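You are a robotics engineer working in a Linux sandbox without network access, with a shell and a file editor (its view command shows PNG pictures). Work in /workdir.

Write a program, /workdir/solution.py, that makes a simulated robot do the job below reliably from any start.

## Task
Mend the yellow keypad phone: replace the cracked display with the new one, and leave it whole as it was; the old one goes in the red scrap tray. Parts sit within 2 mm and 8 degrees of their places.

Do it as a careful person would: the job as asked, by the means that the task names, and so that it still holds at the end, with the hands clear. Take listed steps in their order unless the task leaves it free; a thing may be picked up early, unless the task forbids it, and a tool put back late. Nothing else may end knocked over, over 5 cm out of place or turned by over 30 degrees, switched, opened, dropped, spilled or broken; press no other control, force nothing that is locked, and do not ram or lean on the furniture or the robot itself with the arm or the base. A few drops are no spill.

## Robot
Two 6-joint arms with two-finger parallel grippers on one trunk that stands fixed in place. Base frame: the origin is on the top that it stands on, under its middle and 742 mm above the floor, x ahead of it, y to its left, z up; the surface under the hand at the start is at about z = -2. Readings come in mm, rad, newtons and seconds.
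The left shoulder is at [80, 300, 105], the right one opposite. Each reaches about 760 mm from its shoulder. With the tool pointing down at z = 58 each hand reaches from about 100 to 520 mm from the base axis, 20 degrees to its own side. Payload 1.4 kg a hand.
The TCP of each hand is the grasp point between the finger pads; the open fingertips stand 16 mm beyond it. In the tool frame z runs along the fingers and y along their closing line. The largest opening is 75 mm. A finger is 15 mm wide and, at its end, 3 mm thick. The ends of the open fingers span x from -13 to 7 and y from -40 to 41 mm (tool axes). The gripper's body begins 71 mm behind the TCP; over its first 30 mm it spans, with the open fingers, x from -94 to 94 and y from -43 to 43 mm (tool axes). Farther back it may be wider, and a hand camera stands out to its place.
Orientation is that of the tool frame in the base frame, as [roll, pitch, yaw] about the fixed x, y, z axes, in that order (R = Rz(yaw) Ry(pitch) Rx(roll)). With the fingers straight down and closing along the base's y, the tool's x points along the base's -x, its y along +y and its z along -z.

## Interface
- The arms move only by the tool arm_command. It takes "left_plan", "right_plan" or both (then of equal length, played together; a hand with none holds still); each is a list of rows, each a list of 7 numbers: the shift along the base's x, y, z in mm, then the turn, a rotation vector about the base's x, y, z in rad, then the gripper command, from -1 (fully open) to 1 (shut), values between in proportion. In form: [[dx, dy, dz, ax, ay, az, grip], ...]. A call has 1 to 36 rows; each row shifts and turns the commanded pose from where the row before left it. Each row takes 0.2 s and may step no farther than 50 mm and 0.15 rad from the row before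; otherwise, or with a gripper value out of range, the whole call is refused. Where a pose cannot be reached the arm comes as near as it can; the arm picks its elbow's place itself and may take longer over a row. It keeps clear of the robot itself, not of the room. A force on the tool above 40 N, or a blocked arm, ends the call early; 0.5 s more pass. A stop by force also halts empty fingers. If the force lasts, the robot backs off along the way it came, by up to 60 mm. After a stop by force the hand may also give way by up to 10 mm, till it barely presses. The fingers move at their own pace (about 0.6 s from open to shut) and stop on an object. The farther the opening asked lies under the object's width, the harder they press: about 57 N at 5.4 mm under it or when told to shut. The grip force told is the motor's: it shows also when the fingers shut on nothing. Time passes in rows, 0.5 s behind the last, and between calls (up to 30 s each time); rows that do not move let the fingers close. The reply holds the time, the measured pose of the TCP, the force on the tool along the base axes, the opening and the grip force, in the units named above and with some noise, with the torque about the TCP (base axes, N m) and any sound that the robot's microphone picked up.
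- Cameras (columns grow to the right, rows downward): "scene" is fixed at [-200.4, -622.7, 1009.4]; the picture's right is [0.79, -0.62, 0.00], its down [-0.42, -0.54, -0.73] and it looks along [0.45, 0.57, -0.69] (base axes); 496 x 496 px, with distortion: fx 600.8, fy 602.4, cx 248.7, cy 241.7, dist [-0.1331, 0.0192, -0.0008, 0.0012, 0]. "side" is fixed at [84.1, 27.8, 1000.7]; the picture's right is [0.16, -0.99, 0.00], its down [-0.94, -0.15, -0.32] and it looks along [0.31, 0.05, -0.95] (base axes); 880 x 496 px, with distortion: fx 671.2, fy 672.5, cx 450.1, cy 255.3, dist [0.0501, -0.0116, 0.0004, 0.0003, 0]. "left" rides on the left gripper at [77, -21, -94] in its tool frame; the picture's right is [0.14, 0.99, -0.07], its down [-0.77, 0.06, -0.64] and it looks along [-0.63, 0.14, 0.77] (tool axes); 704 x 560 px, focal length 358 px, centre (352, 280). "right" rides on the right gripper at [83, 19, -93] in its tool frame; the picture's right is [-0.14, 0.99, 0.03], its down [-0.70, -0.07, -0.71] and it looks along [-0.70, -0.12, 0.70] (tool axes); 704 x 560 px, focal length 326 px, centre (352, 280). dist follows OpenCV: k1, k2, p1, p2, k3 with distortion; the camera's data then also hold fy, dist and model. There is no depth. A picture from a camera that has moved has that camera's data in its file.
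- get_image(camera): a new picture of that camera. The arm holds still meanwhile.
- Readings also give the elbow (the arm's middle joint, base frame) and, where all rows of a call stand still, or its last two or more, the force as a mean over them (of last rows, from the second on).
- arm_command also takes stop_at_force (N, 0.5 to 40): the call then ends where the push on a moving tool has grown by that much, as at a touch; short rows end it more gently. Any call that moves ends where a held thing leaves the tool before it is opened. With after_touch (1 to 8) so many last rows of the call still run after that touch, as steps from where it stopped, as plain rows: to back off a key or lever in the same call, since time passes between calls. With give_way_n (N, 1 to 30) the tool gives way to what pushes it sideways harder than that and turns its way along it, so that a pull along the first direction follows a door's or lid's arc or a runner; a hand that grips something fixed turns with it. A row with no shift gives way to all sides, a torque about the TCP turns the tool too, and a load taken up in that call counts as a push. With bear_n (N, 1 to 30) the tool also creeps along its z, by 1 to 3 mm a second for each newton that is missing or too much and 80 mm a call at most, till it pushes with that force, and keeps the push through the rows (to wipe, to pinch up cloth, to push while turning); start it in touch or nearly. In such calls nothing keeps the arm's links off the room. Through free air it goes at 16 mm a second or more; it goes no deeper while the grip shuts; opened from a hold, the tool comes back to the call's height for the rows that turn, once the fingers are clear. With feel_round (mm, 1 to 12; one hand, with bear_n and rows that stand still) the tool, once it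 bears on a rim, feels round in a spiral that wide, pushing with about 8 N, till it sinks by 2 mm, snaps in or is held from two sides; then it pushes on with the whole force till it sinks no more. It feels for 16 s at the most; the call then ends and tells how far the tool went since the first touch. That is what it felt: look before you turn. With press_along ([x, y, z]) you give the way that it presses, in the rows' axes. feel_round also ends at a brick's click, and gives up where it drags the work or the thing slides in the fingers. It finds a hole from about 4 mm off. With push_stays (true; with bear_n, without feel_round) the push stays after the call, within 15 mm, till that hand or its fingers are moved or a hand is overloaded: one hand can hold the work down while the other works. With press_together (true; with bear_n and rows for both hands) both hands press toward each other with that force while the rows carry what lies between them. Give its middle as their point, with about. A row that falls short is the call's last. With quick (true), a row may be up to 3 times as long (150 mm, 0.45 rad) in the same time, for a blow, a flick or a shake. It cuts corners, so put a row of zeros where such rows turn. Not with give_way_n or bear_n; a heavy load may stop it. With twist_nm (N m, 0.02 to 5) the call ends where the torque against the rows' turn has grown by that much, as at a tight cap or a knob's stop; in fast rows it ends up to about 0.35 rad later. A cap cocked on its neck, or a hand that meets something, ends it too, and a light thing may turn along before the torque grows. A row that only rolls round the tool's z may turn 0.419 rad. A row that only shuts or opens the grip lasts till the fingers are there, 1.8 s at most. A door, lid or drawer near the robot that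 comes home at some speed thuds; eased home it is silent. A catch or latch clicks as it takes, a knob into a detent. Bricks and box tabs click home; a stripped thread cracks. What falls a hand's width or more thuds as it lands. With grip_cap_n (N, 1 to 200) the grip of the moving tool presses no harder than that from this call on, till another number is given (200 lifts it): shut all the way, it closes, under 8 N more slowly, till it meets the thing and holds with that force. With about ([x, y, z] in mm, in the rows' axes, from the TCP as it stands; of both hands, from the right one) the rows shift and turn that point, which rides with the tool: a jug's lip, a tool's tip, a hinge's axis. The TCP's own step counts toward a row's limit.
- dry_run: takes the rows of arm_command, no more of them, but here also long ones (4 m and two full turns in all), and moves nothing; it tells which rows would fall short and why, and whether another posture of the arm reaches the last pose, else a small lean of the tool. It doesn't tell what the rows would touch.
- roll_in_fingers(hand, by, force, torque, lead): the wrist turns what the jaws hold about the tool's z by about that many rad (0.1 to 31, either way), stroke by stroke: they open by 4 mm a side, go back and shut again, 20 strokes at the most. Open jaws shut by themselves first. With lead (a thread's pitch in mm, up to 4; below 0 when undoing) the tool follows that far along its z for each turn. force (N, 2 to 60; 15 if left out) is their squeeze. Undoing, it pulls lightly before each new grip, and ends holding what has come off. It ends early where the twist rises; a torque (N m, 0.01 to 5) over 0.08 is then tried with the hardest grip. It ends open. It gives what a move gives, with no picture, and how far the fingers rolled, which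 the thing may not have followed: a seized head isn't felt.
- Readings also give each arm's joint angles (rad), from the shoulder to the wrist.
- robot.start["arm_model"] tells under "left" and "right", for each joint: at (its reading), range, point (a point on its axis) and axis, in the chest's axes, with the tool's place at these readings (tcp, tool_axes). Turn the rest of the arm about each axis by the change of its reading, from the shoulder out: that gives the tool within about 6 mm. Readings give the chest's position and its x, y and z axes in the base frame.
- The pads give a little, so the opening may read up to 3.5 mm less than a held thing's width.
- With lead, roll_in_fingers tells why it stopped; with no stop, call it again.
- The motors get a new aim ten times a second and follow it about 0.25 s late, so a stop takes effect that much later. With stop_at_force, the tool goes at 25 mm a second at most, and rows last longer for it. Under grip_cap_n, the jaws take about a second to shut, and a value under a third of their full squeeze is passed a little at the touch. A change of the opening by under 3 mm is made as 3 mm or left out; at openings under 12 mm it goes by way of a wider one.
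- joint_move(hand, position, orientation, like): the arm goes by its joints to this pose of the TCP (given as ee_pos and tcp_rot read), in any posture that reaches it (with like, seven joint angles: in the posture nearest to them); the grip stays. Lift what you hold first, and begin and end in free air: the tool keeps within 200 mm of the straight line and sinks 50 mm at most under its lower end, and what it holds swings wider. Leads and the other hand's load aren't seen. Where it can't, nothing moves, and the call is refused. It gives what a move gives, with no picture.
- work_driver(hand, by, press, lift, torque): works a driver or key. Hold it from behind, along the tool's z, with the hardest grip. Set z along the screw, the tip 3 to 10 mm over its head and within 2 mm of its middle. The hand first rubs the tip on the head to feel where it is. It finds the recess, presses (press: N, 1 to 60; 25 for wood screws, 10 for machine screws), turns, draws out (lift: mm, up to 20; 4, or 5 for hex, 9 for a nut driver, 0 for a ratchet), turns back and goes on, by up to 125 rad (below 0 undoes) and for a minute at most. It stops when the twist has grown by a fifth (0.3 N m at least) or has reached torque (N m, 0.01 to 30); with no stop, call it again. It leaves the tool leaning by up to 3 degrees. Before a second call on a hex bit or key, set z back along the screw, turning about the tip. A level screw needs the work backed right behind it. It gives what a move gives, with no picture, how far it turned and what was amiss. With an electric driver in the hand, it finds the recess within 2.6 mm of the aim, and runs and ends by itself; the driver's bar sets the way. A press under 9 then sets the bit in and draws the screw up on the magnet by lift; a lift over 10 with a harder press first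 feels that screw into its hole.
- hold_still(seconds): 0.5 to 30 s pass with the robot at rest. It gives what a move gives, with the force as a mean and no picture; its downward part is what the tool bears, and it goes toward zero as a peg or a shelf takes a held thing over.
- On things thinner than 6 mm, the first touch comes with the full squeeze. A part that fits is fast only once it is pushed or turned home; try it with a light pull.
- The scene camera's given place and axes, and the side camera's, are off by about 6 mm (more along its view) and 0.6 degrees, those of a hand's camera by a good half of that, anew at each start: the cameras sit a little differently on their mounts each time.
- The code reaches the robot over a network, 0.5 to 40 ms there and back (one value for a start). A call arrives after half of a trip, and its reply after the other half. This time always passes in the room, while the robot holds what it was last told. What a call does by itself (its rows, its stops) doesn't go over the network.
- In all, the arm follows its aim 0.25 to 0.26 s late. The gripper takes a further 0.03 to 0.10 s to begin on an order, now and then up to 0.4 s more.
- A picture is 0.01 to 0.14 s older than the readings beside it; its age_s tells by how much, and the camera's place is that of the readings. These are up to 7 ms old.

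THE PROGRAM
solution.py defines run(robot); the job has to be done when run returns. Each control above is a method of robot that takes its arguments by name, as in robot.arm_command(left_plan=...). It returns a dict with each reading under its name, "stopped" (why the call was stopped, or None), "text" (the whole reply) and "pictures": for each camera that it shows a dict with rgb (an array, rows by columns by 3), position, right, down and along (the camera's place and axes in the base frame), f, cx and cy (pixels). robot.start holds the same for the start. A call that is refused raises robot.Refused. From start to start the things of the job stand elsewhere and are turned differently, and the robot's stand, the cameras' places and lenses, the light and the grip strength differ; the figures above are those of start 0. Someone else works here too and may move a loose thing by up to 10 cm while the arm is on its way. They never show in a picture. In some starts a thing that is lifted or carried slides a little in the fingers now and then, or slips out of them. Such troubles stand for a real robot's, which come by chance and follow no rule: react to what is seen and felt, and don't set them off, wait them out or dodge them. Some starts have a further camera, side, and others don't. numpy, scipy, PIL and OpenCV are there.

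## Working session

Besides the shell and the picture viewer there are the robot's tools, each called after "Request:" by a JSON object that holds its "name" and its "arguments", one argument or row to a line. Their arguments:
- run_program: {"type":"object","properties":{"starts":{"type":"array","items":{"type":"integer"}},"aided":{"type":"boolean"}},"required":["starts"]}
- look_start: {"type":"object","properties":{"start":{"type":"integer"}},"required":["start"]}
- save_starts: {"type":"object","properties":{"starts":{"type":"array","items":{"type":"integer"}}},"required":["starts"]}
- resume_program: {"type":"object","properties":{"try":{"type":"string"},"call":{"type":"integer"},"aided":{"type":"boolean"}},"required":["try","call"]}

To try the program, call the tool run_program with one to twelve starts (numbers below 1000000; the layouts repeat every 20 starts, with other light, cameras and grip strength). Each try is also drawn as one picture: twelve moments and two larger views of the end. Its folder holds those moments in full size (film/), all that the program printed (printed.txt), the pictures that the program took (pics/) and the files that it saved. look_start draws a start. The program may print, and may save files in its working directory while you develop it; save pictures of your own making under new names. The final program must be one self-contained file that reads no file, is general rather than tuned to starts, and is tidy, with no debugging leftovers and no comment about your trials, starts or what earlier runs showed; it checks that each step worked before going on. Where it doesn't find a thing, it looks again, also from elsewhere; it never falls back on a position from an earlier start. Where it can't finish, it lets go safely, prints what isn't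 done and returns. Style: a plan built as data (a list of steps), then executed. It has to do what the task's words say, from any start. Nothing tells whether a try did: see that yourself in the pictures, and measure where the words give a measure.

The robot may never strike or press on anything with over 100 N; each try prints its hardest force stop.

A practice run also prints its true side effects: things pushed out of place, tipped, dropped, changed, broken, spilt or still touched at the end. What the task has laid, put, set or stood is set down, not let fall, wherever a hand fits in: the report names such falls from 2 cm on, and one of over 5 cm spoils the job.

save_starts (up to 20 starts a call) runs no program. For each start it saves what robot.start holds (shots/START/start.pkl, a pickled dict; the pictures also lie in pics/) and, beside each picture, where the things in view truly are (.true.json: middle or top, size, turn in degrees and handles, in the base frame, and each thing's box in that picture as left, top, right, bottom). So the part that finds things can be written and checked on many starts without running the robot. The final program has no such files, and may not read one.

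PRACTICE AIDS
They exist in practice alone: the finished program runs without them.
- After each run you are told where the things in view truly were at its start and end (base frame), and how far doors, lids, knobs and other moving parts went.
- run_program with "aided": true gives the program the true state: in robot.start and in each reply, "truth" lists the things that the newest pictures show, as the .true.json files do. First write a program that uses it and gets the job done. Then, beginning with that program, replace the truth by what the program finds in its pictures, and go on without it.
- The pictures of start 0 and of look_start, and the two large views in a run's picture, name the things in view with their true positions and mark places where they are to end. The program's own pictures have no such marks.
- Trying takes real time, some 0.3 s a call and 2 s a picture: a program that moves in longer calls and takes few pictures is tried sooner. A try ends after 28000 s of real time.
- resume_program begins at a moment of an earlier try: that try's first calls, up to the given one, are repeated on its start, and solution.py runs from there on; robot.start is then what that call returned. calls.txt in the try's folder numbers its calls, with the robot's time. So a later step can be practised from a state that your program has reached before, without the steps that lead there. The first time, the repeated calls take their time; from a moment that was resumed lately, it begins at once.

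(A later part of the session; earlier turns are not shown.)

```bash
cd /workdir && cp -r prog prog_v8 && cat prog/c_vision.py prog/d_arm.py
```

```text
# ---------------------------------------------------------------- vision

# Halves the part of a colour difference that light and shade can explain.
HUE_FIRST = np.eye(3, dtype=np.float32) - np.float32(0.5 / 3)


def tone(rgb):
    """Colour on a scale where differences do not depend on exposure or cast."""
    return np.log(np.asarray(rgb, np.float32) + 12) @ HUE_FIRST


class View:
    """A picture together with the pose of the camera that took it."""

    def __init__(self, picture, camera):
        self.camera = camera
        self.image = cv2.GaussianBlur(np.asarray(picture["rgb"], np.float32), (0, 0), 0.7)
        self.size = np.array(self.image.shape[1::-1])
        self.focal = float(picture["f"])
        self.centre = np.array([picture["cx"], picture["cy"]]) - 0.5

    def project(self, points):
        """Pixels and depths of points."""
        local = apply(inv(self.camera), points)
        depth = np.maximum(local[..., 2], 1)
        return local[..., :2] / depth[..., None] * self.focal + self.centre, depth

    def inside(self, pixels, margin=4):
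        return ((pixels > margin) & (pixels < self.size - 1 - margin)).all(axis=-1)

    def colours(self, pixels):
        return cv2.remap(self.image, pixels.astype(np.float32), None, cv2.INTER_LINEAR,
                         borderMode=cv2.BORDER_REPLICATE)

    def paint(self, solids):
        """Function that tells which solid (counted from 1) is seen at given pixels."""
        labels = np.zeros(self.size[::-1], np.uint8)
        for number, solid in enumerate(solids, 1):
            pixels, depth = self.project(solid.corners)
            if depth.max() > 15:
                fill(labels, pixels, number)

        def seen_at(pixels):
            index = np.clip(np.round(pixels), 0, self.size - 1).astype(int)
            return labels[index[..., 1], index[..., 0]]
        return seen_at

    def ground_plan(self, points, screens):
        """Tones at a grid of points, and which of them are not hidden by the screens."""
        pixels, depth = self.project(points)
        visible = self.inside(pixels) & (depth > 15) & (self.paint(screens)(pixels) == 0)
        visible = cv2.erode(visible.astype(np.uint8), np.ones((3, 3), np.uint8)) > 0
        return tone(self.colours(pixels)), visible


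def fill(image, points, value):
    hull = cv2.convexHull(points.astype(np.float32))
    cv2.fillConvexPoly(image, np.round(hull * 16).astype(np.int32), value, cv2.LINE_8, 4)


def outline(view, scene, spacing=4.0):
    """Visible points on the outlines of the solids that move, with the contrast expected there."""
    scene = sorted(scene, key=lambda solid: solid.layer)
    rows = [np.zeros((0, 7))]
    for number, solid in enumerate(scene, 1):
        if not (solid.moves and solid.weight):
            continue
        pixels, depth = view.project(solid.corners)
        if depth.min() < 15:
            continue
        first = cv2.convexHull(pixels.astype(np.float32), returnPoints=False)[:, 0]
        second = np.roll(first, -1)
        sides = pixels[second] - pixels[first]
        lengths = norm(sides, axis=1) + 1e-9
        run = np.r_[0, np.cumsum(lengths)]
        count = int(np.clip(run[-1] / spacing, 12, 400))
        along = (np.arange(count) + 0.5) * run[-1] / count
        side = np.searchsorted(run, along) - 1
        a, b, share = first[side], second[side], (along - run[side]) / lengths[side]
        share = (share * depth[a] / (share * depth[a] + (1 - share) * depth[b]))[:, None]
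        rows.append(np.c_[solid.corners[a] * (1 - share) + solid.corners[b] * share,
                          sides[side, ::-1] * (1, -1) / lengths[side, None],
                          np.tile((number, solid.weight), (count, 1))])
    rows = np.vstack(rows)
    points, normals, own = rows[:, :3], rows[:, 3:5], rows[:, 5].astype(int)
    pixels = view.project(points)[0]
    seen_at = view.paint(scene)
    deep, within, beside, beyond = (seen_at(pixels + d * normals) for d in (-2.5, -1, 2, 3.5))
    tones = tone([COLOURS["ground"]] + [COLOURS[solid.colour] for solid in scene])
    contrast = tones[beside] - tones[own]
    strength = norm(contrast, axis=1)
    keep = ((deep <= own) & (within == own) & (beside < own) & (beyond < own)
            & view.inside(pixels) & (strength > 0.15))
    return SimpleNamespace(points=points[keep], pixels=pixels[keep], normals=normals[keep],
                           weights=rows[keep, 6], strength=strength[keep], view=view,
                           contrast=contrast[keep] / strength[keep, None])


def edges_nearby(line, reach):
    """Offsets and qualities of the picture's edges along each normal of an outline."""
    steps = np.arange(-reach - 2, reach + 3.0)
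    pixels = line.pixels[:, None] + steps[:, None] * line.normals[:, None]
    tangents = line.normals[:, None, ::-1] * (1, -1)
    profile = sum(line.view.colours(pixels + d * tangents) for d in (-1.3, 0, 1.3)) / 3
    slope = norm(profile[:, 2:] - profile[:, :-2], axis=2)
    before, here, after = slope[:, :-2], slope[:, 1:-1], slope[:, 2:]
    change = tone(profile[:, 4:]) - tone(profile[:, :-4])
    wanted = np.einsum("nkc,nc->nk", change, line.contrast)
    quality = ((here >= before) & (here > after) & (here > 5)) * 1.0
    quality *= np.clip((wanted - 0.04) / np.minimum(0.45 * line.strength[:, None], 0.3), 0, 1)
    quality *= np.clip(2 * wanted / (norm(change, axis=2) + 1e-6) - 0.4, 0, 1)
    fraction = 0.5 * (before - after) / np.minimum(before - 2 * here + after, -1e-6)
    return steps[2:-2] + np.clip(fraction, -0.5, 0.5), quality


def edges_afar(line, reach):
    """Like edges_nearby, from the shift, turn and zoom that suit the whole outline best."""
    tones = tone(cv2.GaussianBlur(line.view.image, (0, 0), 1.3))
    slopes = np.dstack([cv2.Sobel(tones, -1, 1, 0), cv2.Sobel(tones, -1, 0, 1)]) / 8
    spokes = (line.pixels - line.pixels.mean(axis=0)) @ (1, 1j)
    changes = 0.035 * (np.arange(-2, 3) if reach > 30 else np.arange(-1, 2))
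    warps = np.array([spokes * (zoom + 1j * turn) for zoom in changes for turn in changes])
    warps = np.stack([warps.real, warps.imag], axis=-1)
    half, rim = reach // 2, int(np.abs(warps).max() / 2) + 1
    size, pad = 2 * half + 1, 2 * (half + rim)
    slopes = np.pad(slopes, ((pad, pad), (pad, pad), (0, 0)))
    probes = (line.normals[:, :, None] * line.contrast[:, None]).reshape(-1, 6).astype(np.float32)
    corners = np.round(warps / 2).astype(int) + rim
    votes = np.zeros((len(warps), size, size), np.float32)
    for i, (u, v) in enumerate(np.round(line.pixels).astype(int)):
        window = slopes[v:v + 2 * pad + 1:2, u:u + 2 * pad + 1:2]
        vote = np.clip(window @ probes[i] / 0.05 - 0.1, 0, 1) * float(line.weights[i])
        for tally, (column, row) in zip(votes, corners[:, i]):
            tally += vote[row:row + size, column:column + size]
    best, row, column = np.unravel_index(votes.argmax(), votes.shape)
    moves = warps[best] + 2 * (np.array([column, row]) - half)
    return (moves * line.normals).sum(axis=1)[:, None], np.full((len(moves), 1), 1e5)


def fit(sights, pivot, spread, reach=0):
    """Move the solids that move until their outlines lie on the edges in the pictures.

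    sights are pairs of a view and a scene; spread tells how far the solids may be
    expected to shift along and turn about the axes of pivot; reach is the width of
    the first search in pixels.  Gives the moved pivot and the share of the outline found.
    """
    prior = np.diag(np.asarray(spread, float) ** -2)
    stages = [(edges_afar, reach, 6, (1e3,) * 4)] if reach else []
    stages += [(edges_nearby, 7, 4, (6, 4, 3, 2, 2)), (edges_nearby, 4, 4, (2, 1.5, 1.2, 1.2))]
    frame = pivot
    for find_edges, width, spacing, blurs in stages:
        motion, matches = frame @ inv(pivot), []
        for view, scene in sights:
            moved = [placed([s], motion, True)[0] if s.moves else s for s in scene]
            line = outline(view, moved, spacing)
            if len(line.points) < 15:
                return pivot, 0.0
            matches.append((line, apply(inv(frame), line.points), *find_edges(line, width)))
        for blur in blurs:
            matrix, pull, shares = prior.copy(), -prior @ offset(frame, pivot), []
            for line, local, offsets, quality in matches:
                view = line.view
                pixels, depth = view.project(apply(frame, local))
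                misses = offsets - ((pixels - line.pixels) * line.normals).sum(axis=1)[:, None]
                trust = quality / (1 + (misses / blur) ** 2) ** 2
                best = np.arange(len(trust)), trust.argmax(axis=1)
                slope = np.c_[line.normals * view.focal,
                              -(line.normals * (pixels - view.centre)).sum(axis=1)]
                slope = slope / depth[:, None] @ (inv(view.camera) @ frame)[:3, :3]
                slope = np.c_[slope, np.cross(local, slope)]
                weighted = slope.T * trust[best] * line.weights / blur ** 2
                matrix += weighted @ slope
                pull += weighted @ misses[best]
                found = (np.abs(misses[best]) < 1) & (quality[best] > 0.3)
                shares.append(np.average(found, weights=line.weights))
            step = np.linalg.solve(matrix, pull)
            frame = frame @ pose(step[:3], step[3:])
    return frame, float(np.mean(shares))


def fit_lying(view, solids, backdrop, guess, reach, rise=8.0, margin=0.03):
    """Like fit; a thing that was level stays so unless a tilt suits better by a margin."""
    def fit_from(pivot, lean):
        scene = backdrop + placed(solids, pivot, moves=True)
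        return fit([(view, scene)], pivot, (12, 12, rise, lean, lean, 0.15), reach)

    level, share = fit_from(levelled(guess), 0.004)
    best, to_beat = (levelled(level), share), share + margin * (tilt(guess) < 0.035)
    for roll, enough in ((0, 1.0), (0.45, 0.85), (-0.45, 0.85)):
        if to_beat < enough:
            tilted, share = fit_from(guess @ pose(turn=(roll, 0, 0)), 0.15)
            if share > to_beat:
                best, to_beat = (tilted, share), share
    return best


def likely_places(view, solids, near, radius, turns, screens, count=3, cell=1.5):
    """Scores and poses, best first, where the colours look like these solids lying level."""
    points = grid(near[:3, 3], radius + np.abs(solids[0].corners).max() + 8, cell)
    image, visible = view.ground_plan(points, screens)
    if not visible.any():
        return []
    visible = visible.astype(np.float32)
    image = (image - image[visible > 0].mean(axis=0)) * visible[..., None]
    channels, energy = cv2.split(image), (image ** 2).sum(axis=2)
    ray = near[:3, 3] - view.camera[:3, 3]

    def sums(values, stencil):
        return cv2.filter2D(values, -1, np.ascontiguousarray(stencil, np.float32),
                            borderType=cv2.BORDER_CONSTANT)

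    solids, scores = sorted(solids, key=lambda solid: solid.layer), []
    tones = tone([COLOURS["ground"]] + [COLOURS[solid.colour] for solid in solids])
    for turn in turns:
        shapes = [apply(pose(turn=(0, 0, heading(near) + turn)), s.corners) for s in solids]
        shapes = [(s[:, :2] - s[:, 2:] * ray[:2] / ray[2]) / cell for s in shapes]
        half = int(np.abs(np.vstack(shapes)).max()) + 5
        labels = np.zeros((2 * half + 1, 2 * half + 1), np.uint8)
        for number, shape in enumerate(shapes, 1):
            fill(labels, shape + half, number)
        mask = cv2.dilate(labels, np.ones((7, 7), np.uint8)) > 0
        model = (tones[labels] - tones[labels[mask]].mean(axis=0)) * mask[..., None]
        area = np.maximum(sums(visible, mask), 1)
        both, of_image = 0, sums(energy, mask)
        of_model = sums(visible, (model ** 2).sum(axis=2))
        for channel, wanted in zip(channels, cv2.split(model)):
            image_sum, model_sum = sums(channel, mask), sums(visible, wanted)
            both += sums(channel, wanted) - image_sum * model_sum / area
            of_image -= image_sum ** 2 / area
            of_model -= model_sum ** 2 / area
        of_model = np.maximum(of_model, 0.6 * (model ** 2).sum())
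        scores.append(both / np.sqrt(np.maximum(of_image, 0.1 * of_model) * of_model))
    best, which, places = np.max(scores, axis=0), np.argmax(scores, axis=0), []
    best[norm(points - near[:3, 3], axis=2) > radius] = 0
    for _ in range(count):
        peak = np.unravel_index(best.argmax(), best.shape)
        frame = pose(points[peak], (0, 0, heading(near) + turns[which[peak]]))
        places.append((float(best[peak]), frame))
        best[norm(points - points[peak], axis=2) < 42] = 0
    return places


class TableMap:
    """Where the table showed its prevailing colour when it was last seen."""
    CELL = 3.0

    def __init__(self, middle):
        self.points = grid(middle, 330, self.CELL)
        self.tones = np.full(self.points.shape, np.nan)
        self.bare = np.zeros(self.points.shape[:2], bool)

    def update(self, view, screens):
        tones, visible = view.ground_plan(self.points, screens)
        visible &= norm(self.points - view.camera[:3, 3], axis=2) < 340
        self.tones[visible] = cv2.blur(tones, (3, 3))[visible]
        change = self.tones - np.nanmedian(self.tones, axis=(0, 1))
        hue_change = change - change.mean(axis=2, keepdims=True)
        self.bare = (norm(hue_change, axis=2) < 0.16) & (norm(change, axis=2) < 0.6)

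    def is_bare(self, frame, half_length, half_width):
        x, y = np.meshgrid(np.linspace(-1, 1, 25) * half_length,
                           np.linspace(-1, 1, 17) * half_width)
        cells = (apply(frame, np.dstack([x, y, 0 * x])) - self.points[0, 0]) / self.CELL
        cells = np.clip(np.round(cells), 0, len(self.bare) - 1).astype(int)
        return self.bare[cells[..., 1], cells[..., 0]].mean() > 0.985


# ---------------------------------------------------------------- arm

HAND_IN_TOOL = pose((1.4, 0, 15.8), np.diag([-1.0, 1.0, -1.0]))
FULL_OPENING = 75.0
STIFFNESS = np.array([80, 80, 80, 10, 10, 10]) * 1e3    # of the joints, N mm per rad
LEAST_BEND, STEADY_BEND = 0.5, 0.85     # of the elbow; a straighter one is not exact
GREATEST_SAG = 11.0                     # of the hand in free air
SWAY = np.array([1, 1, -1, 1, 1, 1])    # neighbouring joints sway against each other


class Arm:
    """The left arm, in terms of hand poses as its motors read them.

    The joints are soft and stick.  On long moves their aims therefore run ahead by
    what friction takes, and on exact ones they sway by just enough to break loose.
    """

    def __init__(self, robot):
        self.robot = robot
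        model = robot.start["arm_model"]["left"]
        chest = np.array(robot.start["chest position"])
        self.used = [i for i, (low, high) in enumerate(model["range"]) if high > low]
        self.zero = np.array(model["at"])[self.used]
        self.limits = np.array(model["range"])[self.used].T
        self.pivots = np.array(model["point"])[self.used] + chest
        self.axes = [axis / norm(axis) for axis in np.array(model["axis"])[self.used]]
        self.rest = pose_from_axes(model["tcp"] + chest, model["tool_axes"]) @ HAND_IN_TOOL
        self.base = pose(self.pivots[0])
        self.sounds = ""
        self.sag = np.zeros(6)
        self.width = FULL_OPENING
        self.read(robot.start)
        self.goal = self.commanded = self.pose

    def read(self, reply):
        turn = Rotation.from_euler("xyz", reply["left_tcp_rot"]).as_matrix()
        self.pose = pose(reply["left_ee_pos"], turn) @ HAND_IN_TOOL
        self.joints = np.array(reply["left_joint angles"])[self.used]
        self.opening, self.squeeze = reply["left_opening"], reply["left_grip_force"]
        self.sounds += str(reply.get("heard", ""))

    def forward(self, joints):
        """Hand pose and Jacobian at these joint angles."""
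        frame, axes, pivots = np.eye(4), [], []
        for axis, pivot, angle in zip(self.axes, self.pivots, joints - self.zero):
            axes.append(frame[:3, :3] @ axis)
            pivots.append(apply(frame, pivot))
            frame = frame @ pose(pivot, axis * angle) @ pose(-pivot)
        frame = frame @ self.rest
        return frame, np.c_[np.cross(axes, frame[:3, 3] - pivots), axes].T

    def inverse(self, goal, joints=None):
        joints = self.joints if joints is None else joints
        for _ in range(40):
            frame, jacobian = self.forward(joints)
            step = np.linalg.lstsq(jacobian, difference(goal, frame), rcond=None)[0]
            if np.abs(step).max() < 1e-5:
                return joints
            joints = joints + step * min(1, 0.25 / np.abs(step).max())
            joints[2] = max(joints[2], self.limits[0, 2])
        raise Mishap("a place is out of reach")

    def reaches(self, goal, bend=LEAST_BEND):
        """Whether the pose leaves play in every joint and keeps the elbow bent."""
        try:
            joints = self.inverse(goal)
        except Mishap:
            return False
        return joints[2] > bend and np.all(np.abs(joints - self.limits.mean(axis=0))
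                                           < np.ptp(self.limits, axis=0) / 2 - 0.06)

    def elbow(self, goal):
        """Where the elbow is when the hand has this pose."""
        point, angles = self.pivots[2], self.inverse(goal) - self.zero
        for i in (1, 0):
            point = apply(pose(self.pivots[i], self.axes[i] * angles[i]), point - self.pivots[i])
        return point

    def leaned(self, goal, bend=LEAST_BEND):
        """The pose with the fingers pointed outward by as little as it takes to reach it."""
        for share in np.linspace(0, 1, 21):
            frame = goal @ pose(turn=(0, -0.6 * share, 0))
            if self.reaches(frame, bend + (LEAST_BEND - bend) * share ** 2):
                return frame
        raise Mishap("a place is out of reach")

    def bearing(self, frame):
        return np.arctan2(*(frame - self.base)[1::-1, 3])

    def friction(self, frame):
        """How far each joint's aim must lead before the joint moves."""
        shoulder = np.clip(4 + 0.09 * distance(frame, self.base), 19, 43)
        return np.array([15, shoulder, 23, 28, 25, 20]) / 1000

    def give(self):
        """Joint offsets that make the hand pull upward by 1 N, and their height in mm."""
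        upward = self.forward(self.joints)[1][2]
        return upward / STIFFNESS, upward @ (upward / STIFFNESS)

    def path(self, goal, pace):
        """Poses and joint angles on an arc round the base, from the last goal to this one."""
        start, whole = self.goal, difference(goal, self.goal)
        count = int(max(norm(whole[:3]), 250 * norm(whole[3:])) / pace) + 1
        polar = [(distance(f, self.base), self.bearing(f)) for f in (start, goal)]
        joints, way = self.joints, []
        for i, (radius, angle) in enumerate(np.linspace(*polar, count + 1)):
            frame = shifted(start, whole * i / count)
            frame[:2, 3] = self.base[:2, 3] + radius * np.array([np.cos(angle), np.sin(angle)])
            joints = self.inverse(frame, joints)
            way.append((frame, joints))
        self.goal = goal
        return way

    def play(self, aims, **options):
        rows, to_tool = [], inv(HAND_IN_TOOL)
        for aim in aims:
            aim = np.clip(aim + self.sag, self.limits[0] + 0.025, self.limits[1] - 0.025)
            frame = self.forward(aim)[0]
            step = difference(frame @ to_tool, self.commanded @ to_tool)
            count = int(max(norm(step[:3]) / 49, norm(step[3:]) / 0.148)) + 1
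            rows += [[*map(float, step / count), self.grip_value()]] * count
            self.commanded = frame
        for first in range(0, len(rows), 36):
            self.send(rows[first:first + 36], **options)

    def send(self, rows, **options):
        reply = self.robot.arm_command(left_plan=rows, **options)
        self.read(reply)
        if reply["stopped"]:
            self.goal = self.commanded = self.pose
            self.sag = np.clip(self.sag, -0.01, 0.01)
            raise Mishap(f"the arm stopped ({reply['stopped']})")

    def grip_value(self):
        return float(1 - 2 * self.width / FULL_OPENING)

    def grip(self, width, squeeze=200):
        self.width = min(width, FULL_OPENING)
        self.send([[0, 0, 0, 0, 0, 0, self.grip_value()]], grip_cap_n=squeeze)

    def travel(self, goal, pace=14):
        way = self.path(goal, pace)
        aims = [joints + 0.85 * self.friction(frame) * np.tanh((joints - before) / 5e-4)
                for (_, before), (frame, joints) in zip(way, way[1:])]
        self.play(aims + [aims[-1], aims[-1], way[-1][1]])

    def ease(self, goal, swing=(1.0, 1.0), strokes=2, pull=0.0, pace=2.5):
        """Creep to a pose, swaying, and sway on there; pull is an upward force to end with."""
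        aims = [joints for _, joints in self.path(goal, pace)[1:]]
        swings = np.r_[np.ones(len(aims)), np.linspace(*swing, strokes)]
        swings *= (-1) ** np.arange(len(swings), 0, -1)
        aims = np.array(aims + [aims[-1]] * strokes) + pull * self.give()[0]
        swayed = aims + np.outer(swings, SWAY * self.friction(goal))
        self.play([*np.repeat(swayed, 2, axis=0), aims[-1]])

    def tug(self, start, pull, roll=0.0):
        """Pull upward on something that keeps the hand at `start`; with a roll torque, rock it."""
        joints = self.inverse(start)
        torques = np.r_[0, 0, pull, roll * start[:3, 0]] @ self.forward(joints)[1]
        strokes = (-1, -1, 1, 1, 0) if roll else (0, 0)
        self.play(joints + torques / STIFFNESS + np.outer(strokes, SWAY * self.friction(start)))

    def settle(self, goal, tolerance=1.5):
        """Come to rest at a pose in free air, and learn how the joints sag there."""
        for gain in (0.6, 0.4, *[0.25] * 6):
            self.ease(goal, swing=(1.15, 0.8), strokes=6)
            miss = self.inverse(goal) - self.inverse(self.pose)
            self.sag = np.clip(self.sag + gain * miss, -0.06, 0.06)
            if norm(self.forward(self.joints)[1][:3] @ self.sag) > GREATEST_SAG:
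                self.sag = np.zeros(6)
                raise Mishap("something is in the way of the hand")
            if np.all(np.abs(offset(self.pose, goal)[:3]) < tolerance):
                return
```

```bash
cd /workdir && sed -n 1,480p prog/e_work.py
```

```text
# ---------------------------------------------------------------- seeing

# Places in the jig's frame from where the bench round it is overlooked.
OUTLOOKS = [(10, 130), (-70, 110), (-150, 40), (-150, -130), (-70, -130), (10, -120), (0, -190)]


class Bench:
    """What is known about the things on the bench and the hand's true place among them."""

    def __init__(self, robot):
        self.robot = robot
        self.arm = Arm(robot)
        picture = self.picture()
        camera = pose_from_axes(picture["position"],
                                [picture[axis] for axis in ("right", "down", "along")])
        self.mounting = inv(self.arm.pose) @ camera     # the camera in the hand frame
        self.bias = np.zeros(6)                         # of the arm's readings
        self.parts = {part.name: part for part in phone_parts()}
        self.jig = Thing("jig", JIG, pose=pose())
        self.tray = Thing("scrap tray", TRAY, rests_at=4)
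        self.ribs = []
        self.table = None
        self.held = None
        self.hold = None                                # the held part in the hand frame
        self.latched = True                             # the phone in its jig

    def bias_axes(self, frame):
        """The readings' tilt turns with the arm's base, their roll lies along the fingers."""
        return np.c_[pose(turn=(0, 0, self.arm.bearing(frame)))[:3, :2], frame[:3, 2]]

    def error(self, reading):
        return np.r_[self.bias[:3], self.bias_axes(reading) @ self.bias[3:]]

    @property
    def hand(self):
        return shifted(self.arm.pose, self.error(self.arm.pose))

    def reading(self, hand):
        """What the arm reads when the hand truly has this pose."""
        return shifted(hand, -self.error(shifted(hand, -self.error(hand))))

    def learn_hand(self, hand):
        error = difference(hand, self.arm.pose)
        self.bias = np.r_[error[:3], np.linalg.solve(self.bias_axes(self.arm.pose), error[3:])]

    def rescale(self, factor):
        """Correct the size of the phone, and with it the distance from which it is seen."""
        for thing in [self.jig, *self.parts.values()]:
            thing.scale *= factor
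        sight_line = (self.hand @ self.mounting - self.jig.pose)[:3, 3]
        self.learn_hand(pose((factor - 1) * sight_line) @ self.hand)

    def seat(self, part):
        return self.jig.pose @ pose(np.multiply(part.origin, part.scale))

    def where(self, thing):
        if thing is self.held:
            return self.hand @ self.hold
        return self.seat(thing) if thing.seated else thing.pose

    def is_near_seat(self, part, within):
        return distance(self.where(part), self.seat(part)) < within

    def phone(self):
        return [self.jig] + [part for part in self.parts.values() if part.seated]

    def solids(self, things, moves=False):
        return [solid for thing in things if thing
                for solid in placed(thing.solids, self.where(thing), moves)]

    def screens(self):
        """What travels with the camera and hides a part of its view."""
        return placed(hand_model(self.arm.opening), self.hand) + self.solids([self.held])

    def known(self):
        return [thing for thing in (self.jig, self.tray, *self.parts.values())
                if self.where(thing) is not None]

    def backdrop(self, *without):
        """All that may be in a picture but for some things; only the hand hides a loose one."""
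        others = self.solids(thing for thing in self.known() if thing not in without)
        return ([solid._replace(layer=min(solid.layer, LOOSE_LAYER - 1)) for solid in others]
                + placed(hand_model(self.arm.opening), self.hand))

    def ground(self, points, *without):
        """Height of the table, or of what is known to stand on it, at some points."""
        heights = np.full(points.shape[:-1], self.jig.pose[2, 3])
        for thing in {*self.known(), *self.ribs} - {*without}:
            frame = self.where(thing)
            local = apply(inv(frame), points)[..., :2]
            for solid in thing.solids:
                low, high = solid.corners.min(axis=0), solid.corners.max(axis=0)
                over = ((low[:2] < local) & (local < high[:2])).all(axis=-1)
                heights[over] = np.maximum(heights[over], frame[2, 3] + high[2])
        return heights

    def picture(self):
        return self.robot.get_image(camera="left")["pictures"]["left"]

    def look(self):
        return View(self.picture(), self.hand @ self.mounting)

    def sights(self, view, things):
        return [(view, self.backdrop(*things) + self.solids(things, moves=True))]

    def sight_jig(self, view, things):
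        """Correct the hand's pose by where the jig and what it holds appear."""
        hand, sights = self.hand, self.sights(view, things)
        for reach, needed in ((24, 0.75), (70, 0.55)):
            moved, share = fit(sights, hand, (6, 6, 6, 0.015, 0.015, 0.02), reach)
            if share > needed:
                self.learn_hand(hand @ inv(moved) @ hand)
                view.camera = self.hand @ self.mounting
                return
        raise Mishap("the jig was not recognised")

    def track(self, view, part):
        """Correct the pose of a held or loose part; tells whether it was seen."""
        guess, searches = self.where(part), [(16, 8, 0.8), (60, 8, 0.62), (16, 8, 0.52)]
        if part is self.held:
            searches = [(16, 1.5, 0.8), (60, 1.5, 0.52)]
        elif self.is_near_seat(part, 5) and not part.fallen:
            searches = [(16, 0.1, 0.8), (60, 0.1, 0.55), (60, 8, 0.62)]
        for reach, rise, needed in searches:
            if part is self.held:
                found, share = fit(self.sights(view, [part]), guess,
                                   (2, 0.4, rise, 0.01, 0.05, 0.01), reach)
            else:
                found, share = fit_lying(view, part.solids, self.backdrop(part), guess, reach,
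                                         rise, 0.03 if part.fallen else 0.07)
            if share > needed:
                if part is self.held:
                    self.hold = inv(self.hand) @ found
                part.pose = found
                return True
        return False

    def look_closely(self, part):
        """Take a picture; near the jig, or round a fallen part, correct the hand's pose by it."""
        view = self.look()
        if distance(self.hand, self.jig.pose) < 65 and not (part and part.fallen):
            self.sight_jig(view, self.phone())
        elif distance(self.hand, self.jig.pose) < 150 and part and part.fallen:
            with suppress(Mishap):
                self.sight_jig(view, self.phone())
        return view

    def see(self, part=None):
        """Bring the hand's pose and that of the part up to date."""
        view = self.look_closely(part)
        if part and not part.seated and not self.track(view, part):
            raise Mishap(f"the {part.name} is not where it was")

    def in_sight(self, view, height):
        """Middle of what a view shows at some height above the table, turned like the jig."""
        camera = view.camera[:3, 3]
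        ray = apply(self.hand, (-15, 0, 0)) - camera
        point = camera + ray * (self.jig.pose[2, 3] + height - camera[2]) / ray[2]
        return pose(point, self.jig.pose[:3, :3])

    def matches(self, view, solids, backdrop, heights, farthest_turn):
        """Poses in which the solids may lie anywhere in view, and the shares of outline found."""
        turns = np.arange(-farthest_turn, farthest_turn, np.radians(10))
        for height in heights:
            near = self.in_sight(view, height)
            screens = backdrop if height < 10 else self.screens()
            for score, guess in likely_places(view, solids, near, 170, turns, screens):
                for guess in (guess, reversed_ends(guess)) if score > 0.3 else ():
                    found, share = fit_lying(view, solids, backdrop, guess, 40)
                    if tilt(found) < 0.8 and abs(found[2, 3] - near[2, 3]) < 40:
                        yield found, share

    def best_match(self, view, part, matches):
        """The best of the poses that a part can have got into and that show three corners."""
        hidden, best = view.paint(self.screens()), (None, 0.0)
        for found, share in matches:
            pixels = view.project(apply(found, part.solids[0].corners))[0]
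            if (share > best[1] and np.mean(view.inside(pixels) & (hidden(pixels) == 0)) > 0.6
                    and tilt(found) < (0.9 if part.fallen else 0.3)
                    and np.cos(heading(found) - self.arm.bearing(found)) > -0.4
                    and (part.pose is None or distance(found, part.pose) < 160)):
                best = found, share
        return best

    def recognise(self, view, part):
        heights = (2, 14, 30) if part.fallen else (6,)
        found, share = self.best_match(
            view, part, self.matches(view, part.solids, self.backdrop(part), heights, 2))
        if share < 0.8 and part.fallen and part.underside:
            turned_over = replace(part, model=part.underside, underside=None)
            other, its_share = self.best_match(view, part, self.matches(
                view, turned_over.solids, self.backdrop(part), heights, 2))
            # The window under a display's seat looks like a display's face.
            if its_share > max(share, 0.8) and distance(other, self.seat(part)) > 20:
                part.model, part.underside = part.underside, part.model
                return other, its_share
        return found, share

    def spot(self, view, thing):
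        """Search a whole picture for the tray or a loose part; gives a score if it is found."""
        if thing is self.tray:
            turns = np.radians(np.arange(-45, 45, 9))
            places = likely_places(view, thing.solids, self.in_sight(view, thing.rests_at), 170,
                                   turns, self.backdrop(thing), count=1, cell=4)
            score, found = places[0] if places else (0.0, None)
        else:
            found, score = self.recognise(view, thing)
        if score < (0.55 if thing is self.tray else 0.68):
            return 0.0
        thing.pose = found
        return score

    def rummage(self, view, part):
        """Try a fallen part in all poses round its last one; tells whether one of them fits."""
        points = grid(part.pose[:3, 3], 30, 30).reshape(-1, 3)
        points[:, 2] = self.ground(points, part)
        solids, backdrop = part.solids, self.backdrop(part)
        found, share = self.best_match(view, part, [
            fit_lying(view, solids, backdrop, pose(point, (0, 0, heading(part.pose) + turn)), 40)
            for point in points for turn in np.linspace(-0.9, 0.9, 13)])
        if share > 0.6:
            part.pose = found
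        return share > 0.6

    def spot_ribs(self, view, near, radius):
        """Scores and poses of the parts mat's ribs round a place."""
        turns = np.radians(np.arange(-30, 31, 3))
        places = likely_places(view, RIB, near, radius, turns, self.backdrop(), count=6, cell=1.2)
        return [place for place in places if place[0] > 0.48]


# ---------------------------------------------------------------- handling

CLOSE = np.array([1.6, 1.6, 2.5, 0.035, 0.035, 0.03])
EXACT = np.array([1.0, 1.0, 1.8, 0.02, 0.02, 0.012])
GENTLE_SQUEEZE = 7.5        # does not flip a thin part that is caught by one edge only
TABLE_MARGIN = (13, 19)     # before and beside a part that is laid on the table


class Handler(Bench):
    """Taking, carrying, pressing and setting down."""

    def phone_top(self):
        height = max(solid.corners[:, 2].max() for solid in self.solids(self.phone()))
        return at_height(self.jig.pose, height)

    def clear_height(self):
        """Height of the hand at which it passes over the phone; loads are carried low."""
        top = max(self.phone_top()[2, 3], self.jig.pose[2, 3] + 34 * self.jig.scale)
        if not self.held:
            return top + 16
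        lowest = min(solid.corners[:, 2].min() for solid in self.solids([self.held]))
        return top + 7 + max(0, self.hand[2, 3] - lowest)

    def is_roomy(self, hand):
        """Whether fingers, wrist and camera keep away from the arm's base and the trunk."""
        camera, wrist = hand @ self.mounting, hand @ pose((0, 0, 190))
        return (hand[0, 3] > 105 and distance(wrist, self.arm.base) > 150
                and distance(camera, self.arm.base) > 105 and distance(camera, pose()) > 60)

    def travel(self, goal):
        self.arm.travel(self.arm.leaned(self.reading(goal)))

    def askew(self, hand):
        """A thin part is carried at an angle to the gaps in which it could get wedged."""
        for angle in (-0.7, -0.5) if self.held and self.held.is_thin else ():
            turn = heading(self.jig.pose) + angle - heading(hand)
            turned = shifted(hand, np.r_[0, 0, 0, 0, 0, turn])
            if self.is_roomy(turned) and self.arm.reaches(self.reading(turned)):
                return turned
        return hand

    def go(self, goal):
        """Move to a pose, keeping above whatever lies between."""
        way = [self.hand, goal]
        if distance(*way) > 12:
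            start, end = (at_height(frame, max(frame[2, 3], self.clear_height())) for frame in way)
            way[1:1] = start, self.askew(start), self.askew(end), end
        for before, frame in zip(way, way[1:]):
            if np.any(np.abs(difference(frame, before)) > CLOSE):
                self.travel(frame)

    def rise(self, height):
        self.arm.ease(self.arm.leaned(raised(self.arm.pose, height)), pace=4)

    def outlook(self, frame):
        """A place near this one from where to look round."""
        radius = distance(frame, self.arm.base)
        outward = np.r_[(frame - self.arm.base)[:2, 3] / radius, 0]
        frame = pose(outward * (np.clip(radius, 195, 370) - radius)) @ frame
        while not self.is_roomy(frame) or frame[0, 3] < 130:
            frame = pose((10, 0, 0)) @ frame
        return at_height(frame, self.clear_height() if self.held else self.jig.pose[2, 3] + 95)

    def search(self, thing):
        """Look for a thing from round its last place, and then all over the bench."""
        frames = [self.jig.pose @ pose((x, y, 0)) for x, y in OUTLOOKS]
        if thing.pose is not None:
            last = pose(thing.pose[:3, 3], self.jig.pose[:3, :3])
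            frames[:0] = [last @ pose((x, y, 0))
                          for x, y in ((-50, 0), (-60, 60), (-60, -60), (-120, 0))]
        for count, frame in enumerate(frames):
            self.go(self.outlook(frame))
            view = self.look()
            if self.spot(view, thing) or thing.fallen and count < 3 and self.rummage(view, thing):
                return
        thing.fallen = thing is not self.tray and thing.pose is not None
        raise Mishap(f"the {thing.name} was not found")

    def approach(self, thing):
        """Come to stand over the tray or a loose part, wherever it has got to."""
        if thing.pose is None:
            self.search(thing)
        for _ in range(4):
            expected = thing.pose
            short = np.clip(distance(expected, self.arm.base) - 420, 0, 40)
            self.go(at_height(levelled(expected) @ pose((-short, 0, 0)), self.clear_height()))
            view = self.look_closely(thing)
            if not (thing is not self.tray and self.track(view, thing) or self.spot(view, thing)):
                self.search(thing)
            elif distance(thing.pose, expected) < 15:
                return
        raise Mishap(f"the {thing.name} does not stay in sight")

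    def align(self, goal, part, tolerance):
        """Bring the hand to goal(), which changes with what is seen; tells whether it got there."""
        for _ in range(6):
            self.arm.settle(self.reading(goal()), 0.8 * tolerance[:3])
            self.see(part)
            if np.all(np.abs(offset(self.hand, goal())) < tolerance):
                return True
        return False

    def feel_down(self, goal, farthest):
        """Go down past a pose until something bears the hand; tells whether it rests there."""
        goal = self.reading(goal)
        for depth in np.arange(3.5, farthest + 1, 3.5):
            self.arm.ease(raised(goal, -depth), swing=(1.1, 1.0), strokes=4, pace=1.6)
            if self.arm.pose[2, 3] > goal[2, 3] - depth + 2.5:
                self.arm.ease(at_height(goal, self.arm.pose[2, 3] - 1), swing=(1.0, 0.8))
                return True
        return False

    def lower(self, goal):
        if not self.feel_down(goal, 17.5):
            raise Mishap("nothing was felt under the hand")

    def pinch(self, part, squeeze):
        """Close on a part; if the fingers miss it, they do not go on far."""
        self.arm.grip(2 * part.extent[1] - (2.6 if squeeze < 10 else 6.8), squeeze)

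    def scoop(self, part):
        """Slide the fingertips slowly up to the edges of a thin part, pressing them down."""
        rest = at_height(self.arm.goal, self.arm.pose[2, 3])
        self.arm.ease(rest, pull=-4, strokes=4)
        self.arm.tug(rest, -12)
        self.pinch(part, GENTLE_SQUEEZE)
        if self.arm.opening > 2 * part.extent[1] + 0.3:
            self.arm.ease(rest, swing=(1.3, 1.0), pull=-3, strokes=6)
        if self.feels(part):
            self.arm.tug(rest, -22)

    def press(self):
        """Push down harder and harder; tells whether a catch was heard to snap."""
        rest = self.arm.goal
        for force in range(8, 33, 4):
            if "snap" in self.arm.sounds:
                break
            self.arm.ease(rest, pull=-force)
        self.arm.ease(at_height(rest, self.arm.pose[2, 3]))
        return "snap" in self.arm.sounds

    def span(self, part):
        """Opening at which the fingers pass a part; round a display they stay over the deck."""
        tight = part.fallen or "display" in part.name and self.is_near_seat(part, 10)
        return 2 * part.extent[1] + (6 if tight else 12)

    def feels(self, part):
        return self.arm.squeeze > 3.5 and -3 < self.arm.opening - 2 * part.extent[1] < 1.3

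    def holds_well(self, part, slack=1.0):
        """Whether the part sits in the fingers so that it can be put into its seat."""
        x, _, z, *turn = offset(inv(self.hold), part.grip)
        return max(abs(x) / 5, abs(z) / part.leeway, norm(turn) / 0.15) < slack

    def finger_room(self, part, shifts):
        """Places along a fallen part, and the room and depth for a fingertip on either side of
        each, if the part were moved by each of the shifts."""
        reach = max(part.extent[0] - 8, 0)
        places = np.r_[part.grip[0, 3], np.linspace(-reach, reach, 11)]
        x, side, gap = np.meshgrid(places, (-1, 1), np.arange(1, 13, 1.5), indexing="ij")
        tips = np.stack([x, part.extent[1] + gap, 0 * x], axis=-1)[..., None, :] + FINGER_END
        tips[..., 1] *= side[..., None]
        sole = part.sole
        sunk = max(np.percentile(self.ground(sole, part) - sole[:, 2], 70), 0)
        tips = apply(raised(part.pose, sunk), tips) + np.reshape(shifts, (-1, 1, 1, 1, 1, 3))
        depths = (tips[..., :1, :, 2] - self.ground(tips, part)).min(axis=-1)
        rooms = 1.5 * np.cumprod(depths > -max(part.handle[2], 1.5), axis=-1).sum(axis=-1)
        return places, rooms, depths[..., :4].min(axis=-1)

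    def best_place(self, part):
        """Where to put the hand over a fallen part, and the room for the fingertips there."""
        places, rooms, depths = self.finger_room(part, np.outer((0, -8, 8), part.pose[:3, 0]))
        best = np.argmax(rooms[0].min(axis=1) + rooms.mean(axis=(0, 2))
                         + part.is_thin * depths[0].min(axis=1).clip(-2, 4)
                         - 0.05 * np.abs(places - places[0]))
        right, left = rooms[0, best]
        return (places[best], np.clip(0.25 * (left - right), -1.2, 1.2)), min(left, right)

    def pushing_place(self, part, direction):
        """Where the shut fingers stand to push a part lengthwise, if they can."""
        length, _, height = part.extent
        place = part.pose @ pose((-direction * (length + height + 9), -20 * part.pose[2, 1], 0))
        step = self.ground(apply(place, slab(-7, 7, 5, 0, 0)), part).max() - place[2, 3]
        return place if -12 < step < 2 and self.is_roomy(levelled(place)) else None

    def best_shift(self, part):
        """A step, not uphill, toward an untried place with room for the fingers, and that room."""
        xs, ys = (0, 8, 16, 24, 32, 48, 64, 80, 100), (0, 3, 6, 10, 16, 24, 36)
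        moves = np.array([(x, y, 0) for x in np.union1d(xs, np.negative(xs))
                          for y in np.union1d(ys, np.negative(ys)) if x or y])
        pushes = [end for end in (-1, 1) if self.pushing_place(part, end) is not None]
        dragged = (moves[:, 1] != 0) | ~np.isin(np.sign(moves[:, 0]), pushes)
        shifts = moves @ levelled(part.pose)[:3, :3].T
        bottom = np.maximum(part.sole[:, 2] + 1, self.ground(part.sole, part))
        way = part.sole + np.multiply.outer((0.25, 0.5, 0.75, 1), shifts)[:, :, None]
        climb = (self.ground(way, part) - bottom).max(axis=(0, 2)).clip(0, 2)
        rooms = self.finger_room(part, shifts)[1]
        room, lengths = rooms.min(axis=2).max(axis=1), norm(shifts, axis=1)
        cost = 6 * climb + 3 * dragged + 0.05 * lengths - room - 0.5 * rooms.mean(axis=(1, 2))
        ends = [pose(shift) @ levelled(part.pose) for shift in shifts]
        cost += [self.strain(end) ** 2 / 600 + 9 * (not self.is_roomy(end)) for end in ends]
        for place, radius in part.tried:
            cost += 3 * (1 - norm(part.pose[:3, 3] + shifts - place, axis=1) / radius).clip(0)
        best = cost.argmin()
        return shifts[best], dragged[best], room[best]

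    def make_room(self, part):
        """Push a fallen part away from what hinders the fingers, or drag it under their tips."""
        for count in range(4):
            shift, dragged, room = self.best_shift(part)
            if self.best_place(part)[1] >= np.clip(room, 4, 9) and (count or part.misses < 2):
                break
            part.tried += ((part.pose[:3, 3] + shift, 5 + 0.7 * norm(shift)),)
            if dragged:
                shift *= min(1, 0.8 * part.extent[0] / norm(shift))
                place, slack = part.pose @ pose((0, 0, part.extent[2])), shift
            else:
                place = self.pushing_place(part, np.sign(shift @ part.pose[:3, 0]))
                slack = shift * 6 / norm(shift)
            self.touch(levelled(place), 16 if dragged else 4)
            self.arm.ease(pose(shift + slack) @ raised(self.arm.goal, -6), strokes=4)
            part.pose = pose(shift) @ part.pose
            self.recover()
            self.arm.grip(self.span(part))
            self.approach(part)
        part.tried += ((part.pose[:3, 3], 40),)

    def grip_for(self, part):
        """The hand's pose in the part's frame, and whether it can be taken up exactly.

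        Where it cannot, or need not be, the fingers simply go as deep as they get.
        """
        def leaned(grip, frame, bend):
            above = self.reading(raised(frame @ grip, 14))
            return grip @ inv(above) @ self.arm.leaned(above, bend)

        fine = leaned(part.grip, self.seat(part), LEAST_BEND)
        if part.fallen:
            fine[:2, 3] = self.best_place(part)[0]
        steady = not part.fallen and not self.is_near_seat(part, 30)
        grip = leaned(fine, self.where(part), STEADY_BEND if steady else LEAST_BEND)
        if tilt(grip) > tilt(fine) + 0.07 or steady and part.misses > 2:
            return at_height(grip, -2.5), False
        if part.name == "cracked display" or (
                part.fallen and (part.is_thin or tilt(part.pose) > 0.1 or part.misses > 1)):
            return at_height(grip, -1.6), False
        return grip, True

    def take(self, part):
```

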